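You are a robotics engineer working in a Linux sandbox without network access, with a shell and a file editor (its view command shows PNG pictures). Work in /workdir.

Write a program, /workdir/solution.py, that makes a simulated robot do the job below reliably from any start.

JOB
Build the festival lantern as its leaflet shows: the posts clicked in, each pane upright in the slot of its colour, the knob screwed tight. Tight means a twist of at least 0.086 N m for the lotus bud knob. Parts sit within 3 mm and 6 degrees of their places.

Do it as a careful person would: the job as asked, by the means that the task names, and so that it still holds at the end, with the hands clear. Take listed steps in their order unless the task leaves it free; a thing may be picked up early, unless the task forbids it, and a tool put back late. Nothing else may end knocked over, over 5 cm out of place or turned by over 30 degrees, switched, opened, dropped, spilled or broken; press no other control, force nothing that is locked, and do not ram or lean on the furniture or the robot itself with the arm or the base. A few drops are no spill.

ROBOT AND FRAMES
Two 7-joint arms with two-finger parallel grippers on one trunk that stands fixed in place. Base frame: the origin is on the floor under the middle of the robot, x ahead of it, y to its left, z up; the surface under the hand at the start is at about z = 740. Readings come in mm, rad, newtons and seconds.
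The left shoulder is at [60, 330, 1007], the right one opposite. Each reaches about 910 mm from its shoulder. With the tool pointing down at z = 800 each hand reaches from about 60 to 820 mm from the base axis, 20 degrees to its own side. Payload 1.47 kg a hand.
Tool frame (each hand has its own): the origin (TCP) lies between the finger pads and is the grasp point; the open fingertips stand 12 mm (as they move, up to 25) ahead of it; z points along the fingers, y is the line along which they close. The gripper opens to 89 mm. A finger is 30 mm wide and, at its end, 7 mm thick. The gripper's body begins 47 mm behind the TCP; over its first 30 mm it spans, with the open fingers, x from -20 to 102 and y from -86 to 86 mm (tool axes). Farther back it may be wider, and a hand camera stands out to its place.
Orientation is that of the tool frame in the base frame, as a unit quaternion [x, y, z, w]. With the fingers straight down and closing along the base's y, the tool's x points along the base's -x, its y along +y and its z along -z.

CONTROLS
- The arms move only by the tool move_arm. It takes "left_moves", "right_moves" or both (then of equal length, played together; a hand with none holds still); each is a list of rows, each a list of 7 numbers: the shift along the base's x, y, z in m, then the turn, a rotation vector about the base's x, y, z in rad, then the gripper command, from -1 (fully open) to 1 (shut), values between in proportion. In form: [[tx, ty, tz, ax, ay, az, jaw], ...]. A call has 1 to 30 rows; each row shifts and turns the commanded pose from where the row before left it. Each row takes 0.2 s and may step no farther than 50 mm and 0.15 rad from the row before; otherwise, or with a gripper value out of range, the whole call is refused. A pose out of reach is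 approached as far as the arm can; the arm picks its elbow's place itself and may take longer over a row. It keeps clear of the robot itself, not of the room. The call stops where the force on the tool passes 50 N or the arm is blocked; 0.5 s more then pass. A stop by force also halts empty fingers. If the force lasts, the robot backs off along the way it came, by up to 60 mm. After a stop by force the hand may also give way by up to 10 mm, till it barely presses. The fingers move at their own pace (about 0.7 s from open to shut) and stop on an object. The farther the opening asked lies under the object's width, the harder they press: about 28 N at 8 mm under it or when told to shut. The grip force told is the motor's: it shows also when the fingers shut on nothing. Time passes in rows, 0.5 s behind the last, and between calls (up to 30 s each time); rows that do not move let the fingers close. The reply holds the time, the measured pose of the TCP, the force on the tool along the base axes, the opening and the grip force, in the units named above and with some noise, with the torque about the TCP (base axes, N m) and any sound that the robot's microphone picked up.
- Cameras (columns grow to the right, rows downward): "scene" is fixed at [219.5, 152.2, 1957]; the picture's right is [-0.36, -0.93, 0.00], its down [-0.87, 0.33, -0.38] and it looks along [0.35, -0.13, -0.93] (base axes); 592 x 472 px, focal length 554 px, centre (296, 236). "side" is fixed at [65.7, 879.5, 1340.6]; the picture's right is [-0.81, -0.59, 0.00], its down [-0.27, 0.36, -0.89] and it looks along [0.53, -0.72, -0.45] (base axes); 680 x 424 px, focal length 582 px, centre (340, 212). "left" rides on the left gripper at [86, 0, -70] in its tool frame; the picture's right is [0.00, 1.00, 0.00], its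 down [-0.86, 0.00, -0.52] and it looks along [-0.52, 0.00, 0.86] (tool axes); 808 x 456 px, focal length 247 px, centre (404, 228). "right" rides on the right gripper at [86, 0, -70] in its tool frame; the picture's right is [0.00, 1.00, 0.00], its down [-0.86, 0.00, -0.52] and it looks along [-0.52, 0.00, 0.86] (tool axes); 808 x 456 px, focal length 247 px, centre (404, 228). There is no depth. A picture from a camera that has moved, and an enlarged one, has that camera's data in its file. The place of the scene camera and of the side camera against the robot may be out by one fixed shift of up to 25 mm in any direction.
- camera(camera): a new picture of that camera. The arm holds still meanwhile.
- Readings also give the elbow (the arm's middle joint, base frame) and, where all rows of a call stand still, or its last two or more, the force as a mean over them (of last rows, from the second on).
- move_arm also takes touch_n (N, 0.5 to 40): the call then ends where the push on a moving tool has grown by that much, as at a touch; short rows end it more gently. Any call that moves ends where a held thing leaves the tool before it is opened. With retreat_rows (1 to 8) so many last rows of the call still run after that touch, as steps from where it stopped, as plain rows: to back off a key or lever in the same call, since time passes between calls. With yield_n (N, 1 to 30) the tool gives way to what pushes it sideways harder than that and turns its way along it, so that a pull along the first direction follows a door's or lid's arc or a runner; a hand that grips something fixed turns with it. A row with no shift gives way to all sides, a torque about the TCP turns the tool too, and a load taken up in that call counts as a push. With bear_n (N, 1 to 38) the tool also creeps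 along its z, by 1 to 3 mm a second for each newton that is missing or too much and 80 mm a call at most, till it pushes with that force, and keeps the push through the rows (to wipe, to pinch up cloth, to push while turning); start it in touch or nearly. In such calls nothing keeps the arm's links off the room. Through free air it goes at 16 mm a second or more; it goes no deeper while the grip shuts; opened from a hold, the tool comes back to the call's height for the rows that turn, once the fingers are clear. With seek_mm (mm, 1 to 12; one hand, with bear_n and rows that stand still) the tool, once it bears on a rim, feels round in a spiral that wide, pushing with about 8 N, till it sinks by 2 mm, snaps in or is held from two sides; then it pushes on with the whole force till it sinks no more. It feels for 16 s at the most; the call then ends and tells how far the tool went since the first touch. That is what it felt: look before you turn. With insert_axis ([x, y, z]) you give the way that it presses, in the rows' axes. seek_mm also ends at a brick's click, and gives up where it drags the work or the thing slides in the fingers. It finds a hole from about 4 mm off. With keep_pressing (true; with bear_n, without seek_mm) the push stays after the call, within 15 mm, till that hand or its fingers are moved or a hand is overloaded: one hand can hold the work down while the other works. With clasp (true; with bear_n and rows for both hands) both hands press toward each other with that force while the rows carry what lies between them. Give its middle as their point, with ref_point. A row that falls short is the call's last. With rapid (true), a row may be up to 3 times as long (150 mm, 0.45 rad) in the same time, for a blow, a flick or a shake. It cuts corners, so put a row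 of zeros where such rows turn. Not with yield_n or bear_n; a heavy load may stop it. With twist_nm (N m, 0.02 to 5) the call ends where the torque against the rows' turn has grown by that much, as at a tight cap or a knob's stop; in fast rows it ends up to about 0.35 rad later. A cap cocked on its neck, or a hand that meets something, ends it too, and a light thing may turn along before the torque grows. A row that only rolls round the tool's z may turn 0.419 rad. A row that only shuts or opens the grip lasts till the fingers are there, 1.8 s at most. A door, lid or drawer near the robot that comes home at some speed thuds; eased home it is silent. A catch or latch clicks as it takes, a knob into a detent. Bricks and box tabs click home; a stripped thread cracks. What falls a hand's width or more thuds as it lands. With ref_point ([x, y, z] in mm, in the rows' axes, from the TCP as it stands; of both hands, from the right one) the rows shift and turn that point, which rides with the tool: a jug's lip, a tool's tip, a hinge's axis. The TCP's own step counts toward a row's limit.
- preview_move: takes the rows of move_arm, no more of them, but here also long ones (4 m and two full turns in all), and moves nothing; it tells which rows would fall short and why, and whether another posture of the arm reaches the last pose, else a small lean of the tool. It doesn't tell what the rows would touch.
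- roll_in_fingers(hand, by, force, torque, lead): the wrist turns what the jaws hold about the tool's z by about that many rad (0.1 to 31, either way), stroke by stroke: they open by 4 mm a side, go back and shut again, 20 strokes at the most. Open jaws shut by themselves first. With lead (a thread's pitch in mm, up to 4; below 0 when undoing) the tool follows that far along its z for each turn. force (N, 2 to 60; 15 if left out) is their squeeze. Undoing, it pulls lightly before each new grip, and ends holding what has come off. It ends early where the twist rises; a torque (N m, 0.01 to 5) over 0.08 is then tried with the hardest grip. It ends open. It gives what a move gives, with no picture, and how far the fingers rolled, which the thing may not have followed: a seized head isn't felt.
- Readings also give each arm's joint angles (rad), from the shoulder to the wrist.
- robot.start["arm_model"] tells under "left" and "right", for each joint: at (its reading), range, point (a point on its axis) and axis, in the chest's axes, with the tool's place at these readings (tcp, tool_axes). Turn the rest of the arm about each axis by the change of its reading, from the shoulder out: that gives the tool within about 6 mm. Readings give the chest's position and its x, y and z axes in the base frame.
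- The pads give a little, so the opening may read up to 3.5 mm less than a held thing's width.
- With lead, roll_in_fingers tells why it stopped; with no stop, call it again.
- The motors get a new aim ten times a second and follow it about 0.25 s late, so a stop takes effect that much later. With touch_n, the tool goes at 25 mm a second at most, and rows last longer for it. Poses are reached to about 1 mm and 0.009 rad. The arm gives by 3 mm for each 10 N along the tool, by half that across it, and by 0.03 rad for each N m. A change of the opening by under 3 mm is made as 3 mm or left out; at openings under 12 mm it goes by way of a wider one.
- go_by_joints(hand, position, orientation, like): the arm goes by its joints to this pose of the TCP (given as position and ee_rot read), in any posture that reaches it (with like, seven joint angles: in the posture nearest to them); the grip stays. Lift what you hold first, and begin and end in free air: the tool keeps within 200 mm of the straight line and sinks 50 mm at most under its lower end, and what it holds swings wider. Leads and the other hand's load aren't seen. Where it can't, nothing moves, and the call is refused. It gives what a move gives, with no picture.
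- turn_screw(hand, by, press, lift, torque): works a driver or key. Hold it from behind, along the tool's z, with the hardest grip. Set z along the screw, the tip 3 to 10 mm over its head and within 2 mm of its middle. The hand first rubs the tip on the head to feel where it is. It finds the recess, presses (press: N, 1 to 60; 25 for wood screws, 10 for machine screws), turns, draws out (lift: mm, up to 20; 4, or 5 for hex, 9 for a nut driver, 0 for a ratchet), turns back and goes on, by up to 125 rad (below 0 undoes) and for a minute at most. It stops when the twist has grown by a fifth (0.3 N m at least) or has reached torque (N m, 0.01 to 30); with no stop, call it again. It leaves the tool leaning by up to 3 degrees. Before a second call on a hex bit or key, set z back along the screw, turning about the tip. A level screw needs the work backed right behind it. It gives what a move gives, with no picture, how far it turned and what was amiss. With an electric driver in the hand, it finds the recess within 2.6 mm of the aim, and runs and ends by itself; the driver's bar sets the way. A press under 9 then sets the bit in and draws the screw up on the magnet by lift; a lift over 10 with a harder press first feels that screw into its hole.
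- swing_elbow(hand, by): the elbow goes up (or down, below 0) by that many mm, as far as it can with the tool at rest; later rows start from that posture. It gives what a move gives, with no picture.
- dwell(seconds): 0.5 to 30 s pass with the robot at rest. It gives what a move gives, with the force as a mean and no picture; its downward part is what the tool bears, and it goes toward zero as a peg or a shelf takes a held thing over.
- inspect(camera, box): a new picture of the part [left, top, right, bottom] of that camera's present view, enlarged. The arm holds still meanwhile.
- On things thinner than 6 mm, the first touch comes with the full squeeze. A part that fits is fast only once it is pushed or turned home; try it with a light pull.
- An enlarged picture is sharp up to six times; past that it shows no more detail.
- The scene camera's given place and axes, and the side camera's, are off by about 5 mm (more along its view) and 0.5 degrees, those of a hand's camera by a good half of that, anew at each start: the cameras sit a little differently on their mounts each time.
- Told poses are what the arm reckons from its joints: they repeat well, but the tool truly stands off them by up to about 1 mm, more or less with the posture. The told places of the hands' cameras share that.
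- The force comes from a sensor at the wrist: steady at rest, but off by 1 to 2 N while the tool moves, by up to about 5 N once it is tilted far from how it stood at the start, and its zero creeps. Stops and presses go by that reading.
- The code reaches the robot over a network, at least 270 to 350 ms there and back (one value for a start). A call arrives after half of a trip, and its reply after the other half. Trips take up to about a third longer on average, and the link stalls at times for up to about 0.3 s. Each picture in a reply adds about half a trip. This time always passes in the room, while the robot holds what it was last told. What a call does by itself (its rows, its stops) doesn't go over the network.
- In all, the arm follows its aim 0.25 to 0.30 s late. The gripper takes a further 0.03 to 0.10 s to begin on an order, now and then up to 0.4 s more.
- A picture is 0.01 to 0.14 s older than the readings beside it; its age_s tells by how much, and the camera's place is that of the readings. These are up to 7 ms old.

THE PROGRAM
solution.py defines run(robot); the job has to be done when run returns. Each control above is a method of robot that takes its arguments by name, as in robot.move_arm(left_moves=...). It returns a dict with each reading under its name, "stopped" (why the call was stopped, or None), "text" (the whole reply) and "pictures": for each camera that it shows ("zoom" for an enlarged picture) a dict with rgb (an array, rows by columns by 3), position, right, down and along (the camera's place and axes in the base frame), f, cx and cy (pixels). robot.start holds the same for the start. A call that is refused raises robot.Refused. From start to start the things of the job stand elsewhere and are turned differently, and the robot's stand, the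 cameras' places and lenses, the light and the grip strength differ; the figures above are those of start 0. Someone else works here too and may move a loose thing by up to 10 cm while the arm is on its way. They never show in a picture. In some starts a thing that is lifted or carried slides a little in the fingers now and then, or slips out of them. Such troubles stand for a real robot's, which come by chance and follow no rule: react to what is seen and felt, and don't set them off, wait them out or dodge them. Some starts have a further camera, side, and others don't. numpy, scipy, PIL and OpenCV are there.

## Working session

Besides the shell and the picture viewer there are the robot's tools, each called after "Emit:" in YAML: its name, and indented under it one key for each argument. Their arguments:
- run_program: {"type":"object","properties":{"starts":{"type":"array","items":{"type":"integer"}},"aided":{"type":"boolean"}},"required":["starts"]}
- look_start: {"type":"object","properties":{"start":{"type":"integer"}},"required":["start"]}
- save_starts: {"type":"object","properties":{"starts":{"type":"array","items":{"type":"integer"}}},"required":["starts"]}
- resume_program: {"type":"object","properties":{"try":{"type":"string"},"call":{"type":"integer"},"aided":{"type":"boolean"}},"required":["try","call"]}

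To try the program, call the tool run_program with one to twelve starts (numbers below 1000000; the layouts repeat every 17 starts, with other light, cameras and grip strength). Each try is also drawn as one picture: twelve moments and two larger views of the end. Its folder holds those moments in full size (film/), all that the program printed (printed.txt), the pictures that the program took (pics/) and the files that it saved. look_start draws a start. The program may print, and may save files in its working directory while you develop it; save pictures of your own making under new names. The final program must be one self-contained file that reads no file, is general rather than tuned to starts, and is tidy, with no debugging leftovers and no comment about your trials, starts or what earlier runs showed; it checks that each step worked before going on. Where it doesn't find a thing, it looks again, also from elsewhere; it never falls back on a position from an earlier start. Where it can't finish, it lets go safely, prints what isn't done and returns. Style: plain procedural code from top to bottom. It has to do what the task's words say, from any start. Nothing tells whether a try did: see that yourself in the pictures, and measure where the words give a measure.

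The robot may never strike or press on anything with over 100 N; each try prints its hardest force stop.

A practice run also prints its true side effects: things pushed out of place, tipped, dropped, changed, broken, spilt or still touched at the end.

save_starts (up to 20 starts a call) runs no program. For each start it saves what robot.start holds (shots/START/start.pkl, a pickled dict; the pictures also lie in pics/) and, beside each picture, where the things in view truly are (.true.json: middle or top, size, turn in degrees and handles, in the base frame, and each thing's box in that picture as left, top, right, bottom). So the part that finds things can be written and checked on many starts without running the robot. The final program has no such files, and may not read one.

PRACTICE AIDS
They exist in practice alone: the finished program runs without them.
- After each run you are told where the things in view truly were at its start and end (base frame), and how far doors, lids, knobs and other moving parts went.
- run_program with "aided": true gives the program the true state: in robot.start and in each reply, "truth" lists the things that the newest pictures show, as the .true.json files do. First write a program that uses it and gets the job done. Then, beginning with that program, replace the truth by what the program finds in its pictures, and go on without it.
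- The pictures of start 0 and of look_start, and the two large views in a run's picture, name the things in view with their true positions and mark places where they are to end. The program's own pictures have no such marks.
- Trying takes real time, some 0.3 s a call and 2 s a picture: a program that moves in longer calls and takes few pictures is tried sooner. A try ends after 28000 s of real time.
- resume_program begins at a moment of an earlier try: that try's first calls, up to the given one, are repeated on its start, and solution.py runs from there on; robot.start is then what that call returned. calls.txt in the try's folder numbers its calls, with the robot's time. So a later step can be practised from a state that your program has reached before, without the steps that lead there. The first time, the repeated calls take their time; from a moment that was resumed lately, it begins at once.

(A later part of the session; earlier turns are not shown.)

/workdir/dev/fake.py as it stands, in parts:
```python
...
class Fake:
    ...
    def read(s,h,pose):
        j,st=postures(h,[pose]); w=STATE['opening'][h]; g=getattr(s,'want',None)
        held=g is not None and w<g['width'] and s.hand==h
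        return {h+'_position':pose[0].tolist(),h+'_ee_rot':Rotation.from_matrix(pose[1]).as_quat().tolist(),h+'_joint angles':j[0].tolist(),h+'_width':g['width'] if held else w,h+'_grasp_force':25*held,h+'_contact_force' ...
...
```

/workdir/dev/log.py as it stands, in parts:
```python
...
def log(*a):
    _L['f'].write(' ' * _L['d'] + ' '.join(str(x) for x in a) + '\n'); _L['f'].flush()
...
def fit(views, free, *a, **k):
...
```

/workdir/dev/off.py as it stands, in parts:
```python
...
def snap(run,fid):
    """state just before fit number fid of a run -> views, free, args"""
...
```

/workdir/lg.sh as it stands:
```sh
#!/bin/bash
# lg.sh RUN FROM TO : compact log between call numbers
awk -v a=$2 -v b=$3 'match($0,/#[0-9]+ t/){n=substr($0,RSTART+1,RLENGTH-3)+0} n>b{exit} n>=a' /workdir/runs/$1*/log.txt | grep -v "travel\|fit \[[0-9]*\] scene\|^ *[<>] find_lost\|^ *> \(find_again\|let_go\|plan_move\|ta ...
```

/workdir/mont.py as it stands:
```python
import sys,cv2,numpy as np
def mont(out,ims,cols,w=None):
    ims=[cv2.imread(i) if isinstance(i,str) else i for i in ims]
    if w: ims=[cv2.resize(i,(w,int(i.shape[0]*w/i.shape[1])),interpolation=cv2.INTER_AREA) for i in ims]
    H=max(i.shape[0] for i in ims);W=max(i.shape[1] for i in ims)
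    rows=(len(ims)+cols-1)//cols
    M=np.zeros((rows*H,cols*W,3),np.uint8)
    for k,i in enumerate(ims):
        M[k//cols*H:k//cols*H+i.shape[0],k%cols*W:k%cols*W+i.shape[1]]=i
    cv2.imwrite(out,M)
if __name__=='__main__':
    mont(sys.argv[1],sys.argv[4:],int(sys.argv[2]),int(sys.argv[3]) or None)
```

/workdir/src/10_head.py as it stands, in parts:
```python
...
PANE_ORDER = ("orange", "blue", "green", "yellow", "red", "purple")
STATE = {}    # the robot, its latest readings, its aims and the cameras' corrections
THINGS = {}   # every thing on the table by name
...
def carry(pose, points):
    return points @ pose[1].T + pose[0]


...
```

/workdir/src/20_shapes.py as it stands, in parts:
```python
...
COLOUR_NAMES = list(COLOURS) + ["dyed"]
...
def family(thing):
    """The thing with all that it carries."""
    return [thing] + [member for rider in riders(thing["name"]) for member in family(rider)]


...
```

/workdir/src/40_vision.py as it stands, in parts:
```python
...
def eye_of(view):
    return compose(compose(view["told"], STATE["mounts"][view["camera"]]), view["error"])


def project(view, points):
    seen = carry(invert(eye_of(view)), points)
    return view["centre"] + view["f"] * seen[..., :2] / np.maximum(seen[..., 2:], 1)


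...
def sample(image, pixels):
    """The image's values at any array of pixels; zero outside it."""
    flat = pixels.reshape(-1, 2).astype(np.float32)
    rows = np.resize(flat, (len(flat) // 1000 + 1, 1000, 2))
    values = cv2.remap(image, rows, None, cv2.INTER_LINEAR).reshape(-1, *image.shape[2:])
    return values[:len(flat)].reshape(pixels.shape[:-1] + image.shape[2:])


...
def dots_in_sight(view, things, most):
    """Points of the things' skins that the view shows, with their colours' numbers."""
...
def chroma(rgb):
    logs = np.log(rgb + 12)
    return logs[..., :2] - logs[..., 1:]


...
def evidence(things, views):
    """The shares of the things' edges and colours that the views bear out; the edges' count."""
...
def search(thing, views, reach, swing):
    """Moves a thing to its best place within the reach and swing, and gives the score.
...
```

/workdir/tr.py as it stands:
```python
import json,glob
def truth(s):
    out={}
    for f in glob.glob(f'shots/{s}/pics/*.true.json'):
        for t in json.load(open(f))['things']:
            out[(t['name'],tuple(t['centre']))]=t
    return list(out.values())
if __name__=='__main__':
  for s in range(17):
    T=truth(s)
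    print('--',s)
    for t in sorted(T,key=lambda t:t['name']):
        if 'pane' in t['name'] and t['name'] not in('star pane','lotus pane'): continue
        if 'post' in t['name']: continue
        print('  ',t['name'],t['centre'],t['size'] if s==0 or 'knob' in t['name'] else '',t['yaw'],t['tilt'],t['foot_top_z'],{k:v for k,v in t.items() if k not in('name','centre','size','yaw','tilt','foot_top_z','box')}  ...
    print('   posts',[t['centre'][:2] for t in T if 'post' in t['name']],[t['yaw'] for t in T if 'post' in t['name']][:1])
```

View /workdir/v/a.png

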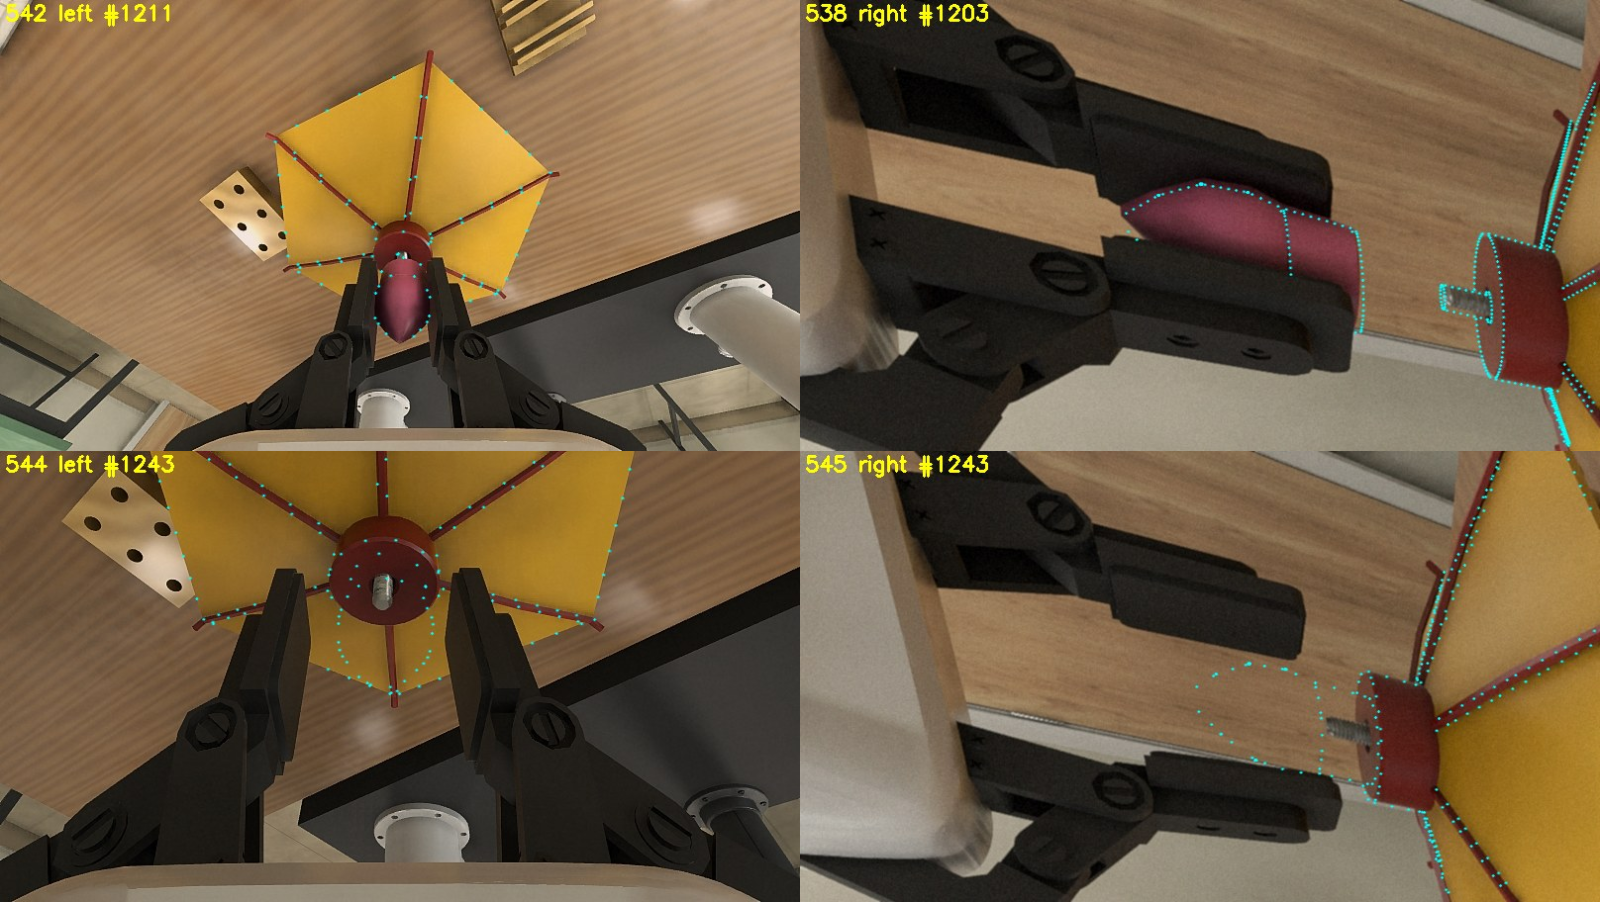

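```bash
cd /workdir && for r in 21 22 25 30; do echo == $r; n=$(grep -n "> enter knob" runs/025_start$r/log.txt | head -1 | cut -d: -f1); m=$(grep -n "> screw knob" runs/025_start$r/log.txt | head -1 | cut -d: -f1); g=$(grep -n "> put knob @roof" runs/025_start$r/log.txt | head -1 | cut -d: -f1); sed -n "$((g-7)),$((g-3))p" runs/025_start$r/log.txt | grep '#' | head -1| sed 's/  */ /g' | cut -c1-100;  sed -n "$((n-3)),$((m))p" runs/025_start$r/log.txt | grep -v "PEEK\|base\|[<>] "| sed 's/  */ /g' | cut -c1-120; done
```

```text
== 21
 #937 t1368 l1 [450.5 315.8 829. ] F [-0.2 0. -0.2] T [ 0 -50 -20] w 41.2 0.0 
 fit [404, 405] left knob [509.6 -13.4 951.2] yaw 42.7 z [0.4 0.2] moved [-0.1 0.1 -0.4] 0.1deg ev 0.97 0.58 351
 #958 t1395 l1 [510. -14. 980.] F [-0.1 -0.1 -0.6] T [ 20 -40 -20] w 26.4 28.0 
 #960 t1397 l1 [510.4 -13.4 977.4] F [-0.3 0. -0.6] T [ 0 -60 -20] w 26.4 28.0 
 #962 t1398 l1 [510.5 -13.5 976. ] F [-0.1 0.1 -0.7] T [-20 -40 -30] w 26.4 27.0 
 #964 t1400 l1 [510.4 -13.9 975.3] F [-0.2 0.6 0.5] T [ 0 -40 -20] w 26.4 27.5 
 #966 t1402 l1 [510.5 -13.8 975.3] F [-0.8 0.6 2.9] T [ 0 0 -20] w 26.4 27.6 
 #968 t1403 l1 [510.8 -14. 975.3] F [-1. 0.6 4.2] T [ 30 -20 -20] w 26.4 27.2 
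 #970 t1405 l1 [510.8 -13.9 975.7] F [-0.4 0. -0.4] T [-10 -70 -10] w 26.4 27.5 
 #972 t1406 l1 [510.2 -13.7 975.3] F [-0.1 0.1 0.3] T [-20 0 -20] w 26.4 27.3 
 #974 t1408 l1 [510.2 -13.6 975. ] F [-0.2 0.5 1.5] T [ 0 -20 -10] w 26.4 27.4 
 #976 t1409 l1 [510.1 -13.5 974.6] F [-0.7 1.2 3.8] T [ 10 -20 -10] w 26.4 27.3 
 #978 t1411 l1 [509.9 -13.1 975.6] F [-0.3 0.3 -1.6] T [-10 -40 -20] w 26.4 27.3 
 #980 t1413 l1 [510.3 -12.9 974.7] F [-0.1 0.5 -1.3] T [ 10 -20 -30] w 26.4 28.0 
 #982 t1414 l1 [509.8 -12.7 972.9] F [-0.3 0.3 -1.8] T [ 40 -20 -20] w 26.4 27.3 
 #984 t1416 l1 [509.7 -12.8 971.7] F [-0.1 0.2 -1.5] T [ 0 -30 0] w 26.4 27.7 
 #986 t1418 l8 {'touch_n': 3} [509.9 -12.8 971.3] F [-0.3 0.2 -0.1] T [ 40 -120 -10] w 26.4 26.9 stopped in row 4 (left 
== 22
 #1047 t1523 r1 {'touch_n': 5} [ 481.6 -555.4 769.5] F [-1.1 -1.9 -0.8] T [ 250 -160 20] w 42.0 0.0 
 fit [463, 464] right knob [486.1 -45.2 953.2] yaw 23.0 z [-0. 0.1] moved [-0.1 -0.1 -0.1] 0.1deg ev 0.96 0.59 329
 #1070 t1551 r1 [486.3 -45.9 979.8] F [-1. -1.4 -0.8] T [ 180 -150 30] w 26.4 22.2 
 #1072 t1553 r1 [486.7 -45.8 978.3] F [-1.3 -1.6 -1.1] T [ 200 -200 30] w 26.4 22.3 
 #1074 t1554 r1 [486. -45.8 977. ] F [-1.2 -1.8 -1. ] T [ 220 -180 30] w 26.4 22.6 
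 #1076 t1556 r1 [486.2 -45.8 976.1] F [-0.9 -1.9 -0.6] T [ 250 -140 30] w 26.4 22.1 
 #1078 t1557 r1 [486.5 -45.8 974.2] F [-1.1 -2. -0.7] T [ 260 -170 30] w 26.4 21.9 
 #1080 t1559 r1 [486.5 -45.9 974. ] F [-1.2 -1.9 1.4] T [ 210 -200 40] w 26.4 22.0 
 #1082 t1560 r1 [486.8 -45.7 974. ] F [-1.4 -2.6 3.5] T [ 250 -130 30] w 26.4 22.4 
 #1084 t1562 r1 [486.5 -45.5 975.7] F [-1. -1.6 -1.1] T [ 210 -150 20] w 26.4 22.0 
 #1086 t1563 r1 [486.5 -45.6 975.8] F [-1.2 -1.8 -1. ] T [ 230 -170 20] w 26.4 22.0 
 #1088 t1565 r1 [487.8 -45.8 974.8] F [-1.2 -1.7 -0.9] T [ 210 -170 30] w 26.4 22.2 
 #1090 t1566 r1 [487.7 -44.4 974.4] F [-1. -1.9 -0.7] T [ 250 -150 20] w 26.4 22.2 
 #1092 t1568 r1 [486.6 -45.5 974.2] F [-0.7 -1.4 1.5] T [ 260 -170 20] w 26.4 22.2 
 #1094 t1569 r1 [487. -45.4 974.2] F [-2. -2.3 4.6] T [ 200 -110 20] w 26.4 22.0 
 #1096 t1571 r1 [487.1 -45.5 974.7] F [-1.1 -1.8 -1. ] T [ 220 -170 20] w 26.4 22.1 
 #1098 t1572 r1 [487.4 -45.5 973.9] F [-0.9 -1.8 0. ] T [ 180 -120 30] w 26.4 22.3 
 #1100 t1574 r1 [486.9 -45.3 973.9] F [-0.9 -2.1 1.4] T [ 220 -100 30] w 26.4 22.5 
 #1102 t1576 r1 [487. -45.2 973.9] F [-1.4 -2.2 3.2] T [ 200 -110 30] w 26.4 22.5 
 #1104 t1577 r1 [486.2 -45.1 975.2] F [-0.8 -1.5 -0.9] T [ 200 -120 20] w 26.4 21.8 
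 #1106 t1579 r1 [486.6 -46.5 973.7] F [-1.2 -1.9 -0.9] T [ 240 -160 30] w 26.4 22.2 
 #1108 t1580 r1 [487.1 -46.2 973.7] F [-2.4 -2.1 1. ] T [ 220 -120 30] w 26.4 21.9 
 #1110 t1582 r1 [487.1 -46.4 973.3] F [-2.7 -2.3 2.8] T [ 190 -130 20] w 26.4 21.3 
 #1112 t1583 r1 [487.2 -46.5 975.5] F [-1.2 -1.7 -0.9] T [ 210 -170 30] w 26.4 22.3 
 #1114 t1585 r1 [486.9 -47. 974.1] F [-1.3 -1.7 -1. ] T [ 220 -190 30] w 26.4 22.2 
 #1116 t1586 r1 [486.2 -46.4 973.2] F [-0.7 -1.7 -1.1] T [ 220 -150 30] w 26.4 22.3 
 #1118 t1588 r1 [486.3 -46.7 970.7] F [-1.1 -1.5 -2. ] T [ 190 -150 30] w 26.4 22.0 
 #1120 t1590 r7 {'touch_n': 3} [486.6 -46.5 969.9] F [-1. -1.9 -0.6] T [ 280 -100 40] w 26.4 22.5 stopped in row 4 (righ
== 25
 #1184 t1687 r1 {'touch_n': 5} [ 510.4 -495.3 769.1] F [ 0. -1.1 -0.1] T [160 -10 0] w 41.9 0.1 
 fit [493, 494] right knob [520.2 -7.5 952.4] yaw 49.3 z [0.6 0.6] moved [-0.1 -0.1 -0.4] 0.3deg ev 0.95 0.62 340
 #1205 t1712 r1 [520.2 -8.3 979.8] F [-0.3 -1. -0.5] T [150 -50 -10] w 26.9 22.5 
 #1207 t1714 r1 [520.4 -8.3 977.5] F [-0.1 -1.2 -0.2] T [180 -30 0] w 26.9 22.0 
 #1209 t1716 r1 [520.8 -8.2 977.1] F [ 0.1 -1. -0.2] T [140 -10 0] w 26.9 21.4 
 #1211 t1717 r1 [520.9 -8.6 975.6] F [ 0. -1.2 -0.1] T [180 -30 10] w 26.9 22.1 
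 #1213 t1719 r1 [520.7 -8.4 974.7] F [-0.3 -0.9 -0.1] T [140 -50 0] w 26.9 22.9 
 #1215 t1720 r1 [520.6 -8.6 973.7] F [-0.1 -0.8 -0.3] T [130 -20 0] w 26.9 21.9 
 #1217 t1722 r1 [520.7 -8.4 971.2] F [-0.3 -0.9 -0.1] T [130 -80 10] w 26.9 22.4 
 #1219 t1724 r7 {'touch_n': 3} [520.7 -8.1 971. ] F [-0.4 -0.8 0.3] T [ 70 -100 10] w 26.9 21.5 stopped in row 3 (right 
== 30
 #1187 t1593 l2 {'touch_n': 5} [540.1 359.3 768.6] F [ 0.2 0.1 -0.5] T [-40 40 0] w 41.1 0.1 
 fit [542, 543] left knob [513.2 -2.9 952.9] yaw -30.9 z [0.3 0.2] moved [-0.5 0.2 0.3] 0.2deg ev 0.97 0.58 307
 #1212 t1620 l1 [512.9 -2.8 979.1] F [ 0.1 0. -0.5] T [-10 10 0] w 25.5 21.9 
 #1215 t1622 l1 [514. -3. 978.4] F [ 0.1 0. -0.6] T [-10 20 0] w 25.5 21.6 
 #1218 t1624 l1 [513.9 -3.1 978.6] F [ 0.2 -0.1 -0.5] T [ 0 40 0] w 25.5 21.5 
 #1221 t1626 l1 [514.1 -2.7 976.3] F [ 0. 0.3 -0.5] T [-60 10 -10] w 25.5 22.0 
 #1224 t1628 l1 [513.9 -3.2 975.3] F [ 0. 0.2 -0.3] T [-50 10 0] w 25.5 22.3 
 #1227 t1630 l1 [514.3 -1.6 974. ] F [ 0. 0. -0.6] T [-10 10 0] w 25.5 22.0 
 #1230 t1632 l1 [513.6 -2.8 972.9] F [ 0. 0. -0.3] T [-20 20 0] w 25.5 22.3 
 #1233 t1634 l8 {'touch_n': 3} [513.7 -2.7 972.7] F [-0.2 0.2 -0.2] T [10 40 10] w 25.5 22.2 stopped in row 2 (left hand
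```

```bash
cd /workdir && for r in 21 22 25 30; do echo == $r; g=$(grep -n "> put knob @roof" runs/025_start$r/log.txt | head -1 | cut -d: -f1); n=$(grep -n "> insert knob" runs/025_start$r/log.txt | head -1 | cut -d: -f1); sed -n "$((g-6)),$((n))p" runs/025_start$r/log.txt | grep -v "PEEK\|[<>] "| sed 's/ T \[[^]]*\]//; s/  */ /g' | cut -c1-130; grep "knob \[" runs/025_start$r/log.txt | tail -4| sed 's/  */ /g' | cut -c1-130; done; W=140 ./lg.sh 025_start22 100 110 | sed 's/ T \[[^]]*\]//' | head -30
```

```text
== 21
 #937 t1368 l1 [450.5 315.8 829. ] F [-0.2 0. -0.2] w 41.2 0.0 
 #939 t1372 l2 {'touch_n': 5} [450. 316.1 768.8] F [-0.3 0.1 -0.3] w 41.2 0.2 
 #941 t1374 l1 [450.2 316. 769.1] F [-0.2 0.1 -0.3] w 26.4 27.3 
 #943 t1376 l1 {'touch_n': 6} [450. 316. 780.7] F [-0.4 0.1 -0.4] w 26.4 27.8 
 #945 t1382 l23 [510. -14.4 989.4] F [-0.3 0.1 -0.3] w 26.4 27.6 
 #947 t1387 r15 [ 474.4 -240.9 930.4] F [ 0.6 -2.2 1.5] w 88.8 0.0 
 fit [398, 399, 400] left knob [509.3 -13.5 959.9] yaw 43.1 z [ 1. -1.] moved [-0.7 0.6 -0.5] 1.4deg ev 0.95 0.59 439
 fit [398, 399, 400] left base [509. -13.1 739.5] yaw -28.2 z [ 0. -0.1] moved [-0.7 0.4 -0.5] 0.1deg ev 0.00 0.00 0
 fit [401, 402, 403] left knob [509.1 -13.3 959.6] yaw 43.1 z [ 1.2 -1.3] moved [ 0.8 -0.4 -0.8] 2.3deg ev 0.94 0.58 437
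 fit [401, 402, 403] left base [508.9 -12.8 739.3] yaw -28.2 z [-0. -0.1] moved [-0.1 0.2 -0.2] 0.1deg ev 0.00 0.00 0
 fit [432, 433] left knob [509.8 -12.2 936.6] yaw -144.1 z [0.2 0.1] moved [-0.6 0.6 -1.5] 0.1deg ev 0.92 0.71 312
 fit [434, 435] left knob [509.9 -12.2 936.7] yaw -144.2 z [ 0.1 -0.1] moved [-0.5 0.7 -3.5] 0.1deg ev 0.92 0.70 313
 fit [436, 437] left knob [510.8 -12.1 939.3] yaw -144.2 z [ 0.2 -0.5] moved [ 0.4 0.8 -3. ] 0.4deg ev 0.57 0.65 317
END knob [509.8 -12.2 936. ] yaw -144.1 z [0.2 0.1] roof False None
== 22
 #1049 t1525 r1 {'touch_n': 5} [ 481.6 -555.4 769.5] F [-1.1 -1.8 -0.8] w 42.0 0.0 
 #1051 t1526 r1 {'touch_n': 5} [ 480.4 -556.1 768.9] F [-1.2 -1.9 -0.8] w 42.0 0.1 
 #1053 t1528 r1 [ 480.6 -556. 769. ] F [-1.2 -2. -0.6] w 26.4 22.2 
 #1055 t1530 r1 {'touch_n': 6} [ 480.8 -556. 780.8] F [-0.7 -1.9 -1. ] w 26.4 21.8 
 #1057 t1537 r25 [485. -45.9 988.9] F [-0.8 -1.9 -0.9] w 26.4 22.1 
 #1059 t1543 l24 [565.2 171.3 929.6] F [-0.5 0.1 0. ] w 88.8 0.0 
 fit [457, 458, 459] right knob [484.7 -45.9 960. ] yaw 23.0 z [0.8 1.2] moved [-0.6 0.1 0.1] 1.1deg ev 0.89 0.59 419
 fit [457, 458, 459] right base [485.6 -43.6 739.7] yaw -33.3 z [-0. -0.] moved [-0.2 0.3 -0.3] 0.2deg ev 0.00 0.00 0
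 fit [460, 461, 462] right knob [471.8 -55.2 964.8] yaw 20.2 z [28.1 19.8] moved [0.7 0.6 0.4] 2.3deg ev 0.64 0.67 170
 fit [460, 461, 462] right base [485.6 -43.5 739.9] yaw -33.3 z [ 0. -0.] moved [0. 0.1 0.1] 0.0deg ev 0.00 0.00 0
 fit [491, 492] right knob [486. -44.4 937.2] yaw -126.8 z [0.3 2.3] moved [ 1. -0.5 -0.7] 2.4deg ev 0.90 0.72 331
 fit [493, 494] right knob [486.1 -44.3 937.6] yaw -126.8 z [0.1 2.7] moved [ 1.1 -0.5 -2.3] 2.8deg ev 0.87 0.71 332
 fit [495, 496] right knob [486.4 -43.5 939.9] yaw -126.8 z [-0.9 3.6] moved [ 1.3 0.3 -2. ] 3.8deg ev 0.49 0.65 326
END knob [486. -44.4 936. ] yaw -126.8 z [0.3 2.3] roof False None
== 25
 #1186 t1689 r1 {'touch_n': 5} [ 510.6 -493.4 769. ] F [-0.1 -1.3 -0.3] w 41.9 0.1 
 #1188 t1690 r1 {'touch_n': 5} [ 510.4 -494.7 769.2] F [-0.1 -1.1 0.1] w 41.9 0.1 
 #1190 t1692 r1 [ 510.2 -495. 769.3] F [-0.4 -1. 0.1] w 26.9 21.8 
 #1192 t1694 r1 {'touch_n': 6} [ 510.2 -494.9 780.6] F [-0.2 -1. -0.2] w 26.9 22.0 
 #1194 t1701 r25 [521.2 -7.7 990.6] F [ 0.1 -1.1 -0.2] w 26.9 22.2 
 #1196 t1706 l16 [580.7 214.2 930.4] F [-0.2 1.1 0.8] w 88.3 0.0 
 fit [487, 488, 489] right knob [522. -7.4 961.1] yaw 49.3 z [-0. 0.8] moved [ 0.7 0.5 -0.2] 0.8deg ev 0.97 0.60 445
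 fit [487, 488, 489] right base [520.7 -7.2 739.3] yaw 30.6 z [0.1 0. ] moved [-0.7 -0.4 -0.7] 0.1deg ev 0.00 0.00 0
 fit [490, 491, 492] right knob [521.9 -7.5 960.9] yaw 49.3 z [-0.1 0.8] moved [ 0.5 0.4 -0.4] 0.8deg ev 0.96 0.60 446
 fit [490, 491, 492] right base [520.3 -7.3 739. ] yaw 30.6 z [0.1 0. ] moved [-0.4 -0.2 -0.3] 0.1deg ev 0.00 0.00 0
 fit [521, 522] right knob [521. -5.7 935.9] yaw -111.3 z [-0.5 -1.1] moved [ 0.7 0.8 -2.4] 1.2deg ev 0.92 0.70 279
 fit [523, 524] right knob [521.5 -5.8 938.9] yaw -111.3 z [1.6 0.9] moved [ 1.2 0.7 -1.5] 1.9deg ev 0.70 0.64 342
 fit [525, 526] right knob [522.1 -5.5 940.7] yaw -111.4 z [2.2 1. ] moved [ 1.7 1.1 -1.5] 2.4deg ev 0.58 0.61 341
END knob [521. -5.7 936. ] yaw -111.3 z [-0.8 -1.5] roof False None
== 30
 #1189 t1594 l1 {'touch_n': 5} [540.7 359.5 769.4] F [ 0. 0.1 -0.3] w 41.1 0.2 
 #1191 t1596 l1 {'touch_n': 5} [540.2 359.4 768.9] F [ 0.1 0.1 -0.3] w 41.1 0.0 
 #1193 t1598 l1 [540.5 359.3 769.2] F [ 0.2 0.2 -0.3] w 25.9 22.3 
 #1195 t1600 l1 {'touch_n': 6} [539.9 359.6 780.7] F [ 0.1 -0.1 -0.6] w 25.9 21.9 
 #1197 t1606 l21 [513.3 -2. 991. ] F [ 0.1 0.1 -0.5] w 25.5 21.7 
 #1199 t1612 r22 [ 595. -311.1 928.8] F [-0.1 0.4 0.3] w 88.8 0.1 
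 fit [536, 537, 538] left knob [511.9 -2. 963.2] yaw -30.7 z [2.3 1. ] moved [-1.3 -0.1 1.3] 2.5deg ev 0.89 0.56 377
 fit [536, 537, 538] left base [512.9 -3.1 739.7] yaw -38.4 z [ 0.1 -0. ] moved [-1. -0.6 -0.3] 0.2deg ev 0.00 0.00 0
 fit [539, 540, 541] left knob [511.8 -2.1 963.8] yaw -30.5 z [4. 0.4] moved [ 0.4 -1.2 -0.7] 5.3deg ev 0.96 0.57 378
 fit [539, 540, 541] left base [512.4 -3.2 739.7] yaw -38.3 z [ 0.2 -0. ] moved [-0.5 -0.1 -0.1] 0.1deg ev 0.00 0.00 0
 > plan_move knob [@roof]
 fit [592] scene knob [1043.7 -179.2 752. ] yaw 129.2 z [-36.1 44.3] moved [ 3.4 -1.4 -0. ] 0.7deg ev 0.85 0.77 196
 > plan_move knob [@roof]
END knob [1044. -179. 752.] yaw 128.5 z [-35.6 44.7] None False None
#100 t231 r1 [659.2 -68.1 804.8] F [-1.2 -1. 3.6] w 30.0 22.3 
< enter False 
#101 t232 r1 [659.2 -68. 806.3] F [-0.4 -0.7 -0.7] w 30.0 22.5 
> enter lamp @base 0.39 [0.8 -0.5 0. ] [-0.7 -0.6 -0.5]
#102 t233 r1 [659.5 -67.9 806.7] F [-0.3 -0.6 -0.7] w 30.0 22.3 
#103 t234 r1 [660.3 -67.6 806.3] F [-0.7 -0.8 -0.6] w 30.0 22.5 
#104 t236 r1 [660.4 -69.2 805.8] F [-0.6 -0.6 -0.7] w 30.0 22.9 
#105 t237 r1 [660.2 -69. 805.4] F [-0.4 -0.7 -0.7] w 30.0 22.5 
#106 t238 r1 [660.2 -67.9 804.6] F [-0.7 -0.6 -0.7] w 30.0 22.4 
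#107 t239 r1 [660.2 -67.9 804.3] F [1.4 1.1 0.6] w 30.0 23.0 
#108 t240 r1 [660.4 -67.7 804.2] F [0.9 1.4 3.5] w 30.0 22.3 
< enter False 
#109 t241 r1 [659.4 -69. 804.8] F [-0.4 -0.3 0.5] w 30.0 22.5 
> enter lamp @base 0.39 [1.3 0.1 0. ] [-0.7 -0.6 -0.5]
#110 t242 r1 [660.2 -68. 804.5] F [-0.7 -0.5 -0.6] w 30.0 22.1 
```

```bash
cd /workdir && grep -n "solved\|^mount\|resid" runs/025_start18/log.txt | cut -c1-110; grep -B2 -n "> find [a-z]* view:scene \[" runs/025_start18/log.txt | grep "fit" | sed 's/  */ /g' | awk 'NR<=10 || NR%4==0' | cut -c1-130
```

```text
110:  solved base [ 611.3 -111.3  740. ] yaw -17.9 z [-0. -0.]
111:    resid scene  [ 611.9 -111.1  740.2] yaw -17.9 z [ 0.1 -0.3]
112:    resid side  [ 611.7 -112.4  740.3] yaw -17.8 z [-0.   0.1]
113:    resid left  [ 611.6 -110.5  740.2] yaw -17.8 z [-0.2  0.1]
114:    resid left  [ 610.9 -110.7  739.6] yaw -17.7 z [ 0. -0.]
115:    resid left  [ 611.5 -111.2  740.5] yaw -17.8 z [-0.2 -0.1]
116:    resid left  [ 613.4 -112.5  735.7] yaw -18.2 z [0.4 0.6]
117:    resid right  [ 611.3 -111.9  740.1] yaw -17.9 z [-0.3  0.3]
118:    resid right  [ 610.7 -111.6  739.7] yaw -17.8 z [0.5 0.3]
119:    resid right  [ 611.  -111.3  739.9] yaw -18.0 z [0.2 0.3]
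120:    resid right  [ 611.6 -111.2  740. ] yaw -17.9 z [-0.3  0.1]
1863:mount scene [-21.8  -5.6  22.7] [-0.1 -0.2 -0.1]
1864:mount right [-0.7 -0.9 -1.9] [ 0.1 -0.2 -0.1]
1865:mount left [ 1.9  1.7 -5.3] [ 0.1 -0.2  0.1]
1866:mount side [-11.    5.5 -31.6] [-0.9  0.3  0.3]
122- fit [27] scene leaflet [869. 226. 740.] yaw -1.8 z [0. 0.] moved [ 1.2 1.4 -0. ] 0.1deg ev 0.41 0.63 400
126- fit [29] scene base [ 613.2 -109.2 740. ] yaw -18.3 z [-0. -0.] moved [-0.1 0.1 -0. ] 0.4deg ev 0.56 0.24 400
130- fit [31] scene roof [ 678.9 -485.4 740. ] yaw 21.9 z [ 0. -0.] moved [-2. 0.5 0. ] 0.1deg ev 0.39 0.64 400
134- fit [33] scene frame [638.1 334.4 740. ] yaw 13.6 z [0. 0.] moved [ 0.2 -0.1 0. ] 0.5deg ev 0.37 0.16 400
138- fit [35] scene rack [ 715.3 -273.3 740. ] yaw 88.8 z [-0. -0.] moved [-1. -1.4 -0. ] 1.6deg ev 0.42 0.16 400
142- fit [37] scene block [641.6 109.8 740. ] yaw -7.5 z [-0. -0.] moved [-1.5 -1.5 0. ] 2.3deg ev 0.32 0.35 296
146- fit [39] scene drum [ 905.5 -157.6 740. ] yaw -0.0 z [ 0. -0.] moved [ 0.7 0.2 -0. ] 0.0deg ev 0.48 0.05 362
155- fit [46] scene lamp [797.3 6.2 740. ] yaw 0.0 z [-0. 0.] moved [ 1. -0.9 -0. ] 0.0deg ev 0.42 0.04 139
164- fit [53] scene knob [775. 114. 752.] yaw -53.2 z [ 34.2 -45.8] moved [3.1 3.2 0. ] 8.8deg ev 0.67 0.00 190
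183- fit [64] scene leaflet [845.2 181.9 739.8] yaw -0.7 z [-0.1 0. ] moved [-0.7 2. -0.2] 0.2deg ev 0.64 0.63 400
189- fit [68] scene frame [620.8 283.2 740. ] yaw 13.0 z [-0. 0.] moved [-0.4 -0.8 -0. ] 0.1deg ev 0.87 0.42 400
247- fit [81] scene frame [620.9 283.3 740. ] yaw 13.1 z [-0. 0.] moved [-0.3 -0.6 -0. ] 0.0deg ev 0.86 0.41 400
309- fit [93] scene frame [620.8 283.4 740. ] yaw 13.1 z [-0. 0.] moved [-0.4 -0.5 -0. ] 0.0deg ev 0.87 0.42 400
483- fit [132] scene frame [620.8 282.9 740. ] yaw 13.1 z [-0. 0.] moved [-0.4 0.6 -0. ] 0.1deg ev 0.87 0.42 400
532- fit [149] scene frame [620.5 283.2 740. ] yaw 13.1 z [-0. 0.] moved [ 1. -0.7 -0. ] 0.1deg ev 0.87 0.41 400
720- fit [187] scene frame [620.6 283.3 740. ] yaw 13.1 z [-0. 0.] moved [ 1. -0.6 -0. ] 0.1deg ev 0.84 0.40 400
815- fit [206] scene frame [620.9 283.2 740. ] yaw 13.1 z [-0. 0.] moved [-0.3 -0.8 -0. ] 0.0deg ev 0.87 0.41 400
998- fit [243] scene leaflet [845.1 181.9 739.8] yaw -0.7 z [-0.1 0. ] moved [-0.7 1.9 -0.2] 0.2deg ev 0.62 0.63 400
1096- fit [266] scene frame [620.5 283.2 740. ] yaw 13.2 z [-0. 0.] moved [ 1. -0.7 -0. ] 0.0deg ev 0.84 0.39 400
1215- fit [294] right rack [ 829.4 -304.9 740.1] yaw 86.4 z [-0. -0.] moved [0.2 0.9 0.1] 0.5deg ev 0.28 0.28 241
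1361- fit [327] scene base [461.4 -62.5 740. ] yaw 39.5 z [-0. -0.] moved [ 0.5 -0.4 -0. ] 1.2deg ev 0.62 0.29 400
1394- fit [339] scene base [461.8 -62.8 740. ] yaw 39.6 z [-0. -0.] moved [ 0.9 -0.7 0. ] 1.2deg ev 0.60 0.28 400
1424- fit [350] scene base [461.5 -62.4 740. ] yaw 39.6 z [-0. -0.] moved [ 0.6 -0.3 -0. ] 1.2deg ev 0.62 0.28 400
1506- fit [375] scene base [461.6 -62.6 740. ] yaw 39.5 z [-0. -0.] moved [ 0.7 -0.4 -0. ] 1.2deg ev 0.59 0.28 400
1591- fit [401] scene base [461.7 -62.6 740. ] yaw 39.6 z [-0. -0.] moved [ 0.8 -0.5 0. ] 1.2deg ev 0.61 0.27 400
1821- fit [447] scene base [461.6 -62.6 740. ] yaw 39.6 z [-0. -0.] moved [ 0.6 -0.5 0. ] 1.2deg ev 0.60 0.28 400
```

```bash
cd /workdir && sed -n 1,60p runs/025_start18/log.txt | grep -v travel | sed 's/  */ /g' | cut -c1-130 | head -32; python3 - <<'E'
exec(open('/workdir/dev/off.py').read())
ims=[]
for run,fid in (('025_start18',327),('025_start21',330)):
    try:
        vs,free,a=snap(run,fid)
    except Exception as e: print(e); continue
    print(run,STATE['gains'],[v['camera'] for v in vs])
import glob
a=cv2.imread(sorted(glob.glob('runs/025_start18/pics/*scene.png'))[8]); b=cv2.imread(sorted(glob.glob('runs/025_start21/pics/*scene.png'))[8])
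cv2.imwrite('v/a.png',cv2.resize(np.hstack([a,b]),None,fx=1.4,fy=1.4,interpolation=cv2.INTER_CUBIC))
E
```

```text
#1 t4 go_by_joints l0 [ 419.5 699.9 1040. ] F [ 0.3 -0.2 0.1] T [30 40 0] w 88.8 0.1 
#2 t8 go_by_joints r0 [ 419.9 -700.1 1040. ] F [ 0.1 -0.2 0.2] T [ 20 30 -10] w 88.8 0.2 
CHECKPOINT 2 survey 
> survey
 > find_lost
 > find_seated leaflet scene
 < find_seated False 
 > find leaflet view:scene
 fit [1] scene leaflet [879.5 184.6 739.9] yaw -1.1 z [-0.1 0.1] moved [-0.9 1.9 -0.1] 0.2deg ev 0.69 0.63 400
 < find True 
 > find_seated base scene
 < find_seated False 
 > find base view:scene
 fit [2] scene base [ 695.2 -523. 740. ] yaw 21.8 z [-0. -0.] moved [ 0.1 -0.5 -0. ] 0.4deg ev 0.34 0.37 400
 fit [3] scene base [648.4 279.3 740. ] yaw 13.1 z [ 0. -0.] moved [ 0.1 0. -0. ] 0.3deg ev 0.48 0.23 400
 < find False 
 > find_seated roof scene
 < find_seated False 
 > find roof view:scene
 fit [4] scene roof [ 694.5 -516.7 740.2] yaw 20.2 z [0. 0.1] moved [0.3 6.3 0.2] 0.3deg ev 0.83 0.85 400
 < find True 
 > find_seated frame scene
 < find_seated False 
 > find frame view:scene
 fit [5] scene frame [646.8 284.6 740.2] yaw 13.1 z [ 0. -0.1] moved [ 1.1 -7.7 0.2] 0.2deg ev 0.86 0.69 400
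 < find True 
 > find_seated rack scene
 < find_seated False 
 > find rack view:scene
 fit [6] scene rack [ 710. -302.6 740. ] yaw 88.7 z [0. 0.] moved [-0.1 -0.1 -0. ] 0.4deg ev 0.61 0.44 400
 < find True 
 > find_seated block scene
025_start18 {'scene': array([0.99, 1.06, 1.07], dtype=float32), 'right': array([0.99, 0.96, 0.94], dtype=float32), 'left': array([1.11, 1.05, 1.02], dtype=float32), 'side': array([1.13, 1.04, 1.  ], dtype=float32)} ['scene']
025_start21 {'scene': array([0.99, 1.  , 1.02], dtype=float32), 'right': array([0.95, 0.97, 0.98], dtype=float32), 'left': array([0.99, 0.98, 0.95], dtype=float32), 'side': array([1.13, 1.09, 1.08], dtype=float32)} ['scene']
```

View /workdir/v/a.png

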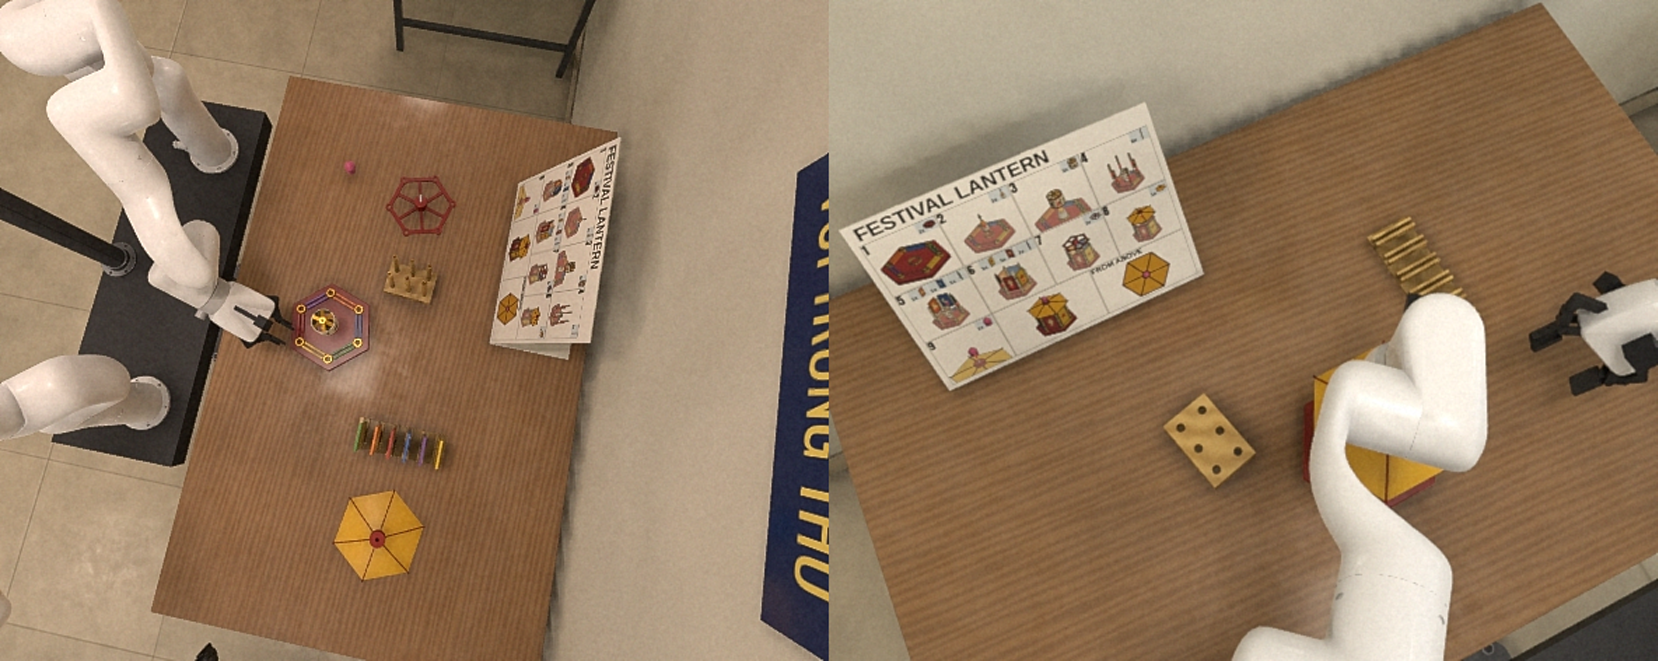

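```bash
cd /workdir
cat > dev/emb.py <<'E'
exec(open('/workdir/dev/off.py').read())
import re
def rect(view,pane,side):
    u,v=np.meshgrid(np.arange(-33,33,.5),np.arange(122,-4,-.5))
    P=carry(pane['pose'],np.dstack([u*side,0*u-2.5*side,v]))
    return np.clip(sample(view['rgb'],project(view,P))[:,:,::-1],0,255).astype(np.uint8)
rows=[]
for run in sys.argv[1:]:
    got={}
    for l in open(f'runs/{run}/log.txt'):
        m=re.search(r'fit \[(\d+), (\d+), (\d+)\] \w+ (pane \d)',l)
        if m and m[4] not in got: got[m[4]]=int(m[1])
    ims={}
    for name,fid in got.items():
        vs,free,a=snap(run,fid); fit(vs,free,*a); p=THINGS[name]; v=vs[-1]
        side=1 if (eye_of(v)[0]-p['pose'][0])@p['pose'][1][:,1]<0 else -1
        ims[p['colour']]=rect(v,p,side)
    rows.append(np.hstack([ims.get(c,np.zeros((252,132,3),np.uint8)) for c in PANE_ORDER]))
cv2.imwrite('v/a.png',np.vstack([np.hstack(rows[i:i+2]) for i in range(0,len(rows),2)]))
E
python3 dev/emb.py 025_start21 025_start22 025_start25 025_start30
```

```text
(no output)
```

View /workdir/v/a.png

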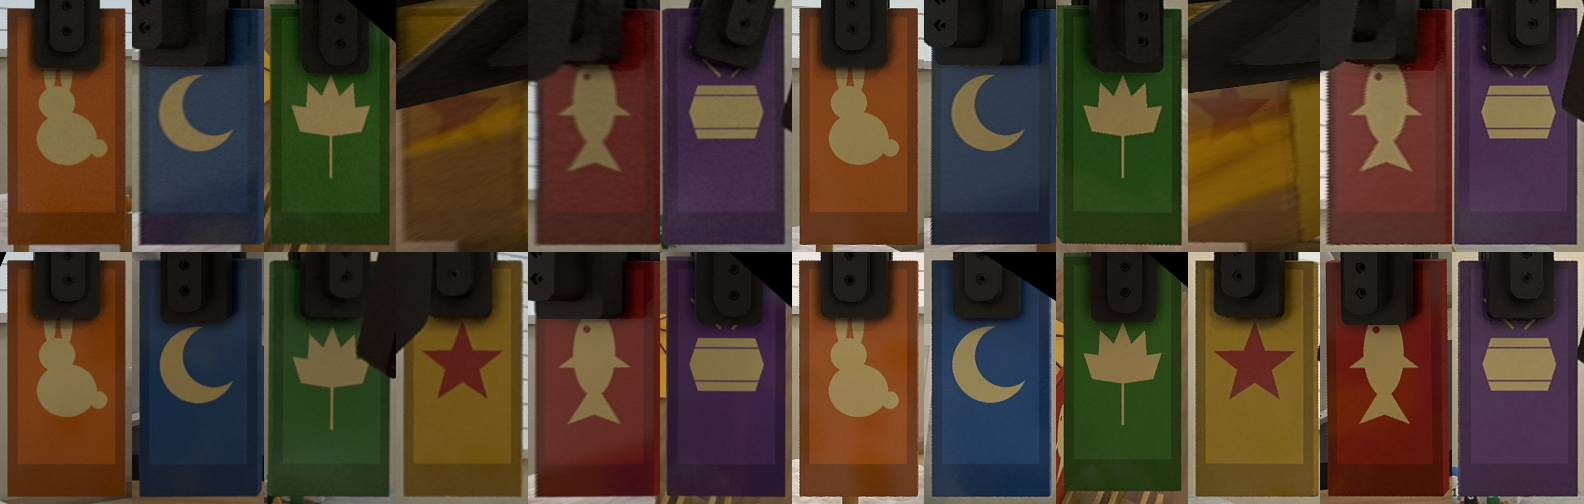

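```bash
cd /workdir && python3 - <<'E'
exec(open('/workdir/dev/off.py').read())
for run,fid in (('025_start18',327),('025_start18',245),('025_start18',29),('025_start21',330),('025_start19',157)):
    vs,free,a=snap(run,fid); fit(vs,free,*a); v=vs[0]
    for n in ('base','rack'):
        t=THINGS[n]
        dots,cols=dots_in_sight(v,[t],600)
        if not len(dots): continue
        ti=chroma(sample(v['rgb'],project(v,dots)))
        c=np.bincount(cols).argmax()
        print(run,fid,v['camera'],n,COLOUR_NAMES[c],np.percentile(ti[cols==c],[15,50,85],axis=0).round(2).tolist(),np.round(evidence([t],[v]),2),np.round(evidence(family(t),[v]),2))
E
```

```text
025_start18 327 scene base lacquer [[0.03, 0.07], [0.05, 0.09], [0.32, 0.17]] [  0.39   0.18 400.  ] [  0.34   0.19 400.  ]
025_start18 327 scene rack bamboo [[0.18, 0.27], [0.23, 0.37], [0.28, 0.53]] [  0.51   0.25 400.  ] [  0.5    0.18 400.  ]
025_start18 245 scene base lacquer [[0.22, 0.06], [0.33, 0.08], [0.52, 0.14]] [  0.97   0.45 400.  ] [  0.92   0.44 400.  ]
025_start18 29 scene base lacquer [[0.21, 0.06], [0.3, 0.09], [0.39, 0.26]] [  0.56   0.24 400.  ] [  0.56   0.24 400.  ]
025_start18 29 scene rack bamboo [[0.2, 0.25], [0.23, 0.3], [0.26, 0.39]] [  0.42   0.11 400.  ] [  0.45   0.09 400.  ]
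025_start21 330 scene base lacquer [[0.39, 0.06], [0.49, 0.11], [0.58, 0.21]] [  0.58   0.57 252.  ] [  0.49   0.4  266.  ]
025_start21 330 scene rack bamboo [[0.19, 0.39], [0.23, 0.46], [0.27, 0.57]] [  0.36   0.47 400.  ] [  0.38   0.46 400.  ]
025_start19 157 side base lacquer [[0.65, 0.1], [0.78, 0.24], [1.01, 0.38]] [  0.62   0.67 400.  ] [  0.54   0.63 400.  ]
025_start19 157 side rack bamboo [[0.23, 0.37], [0.27, 0.54], [0.33, 0.64]] [  0.55   0.48 224.  ] [  0.55   0.43 293.  ]
```

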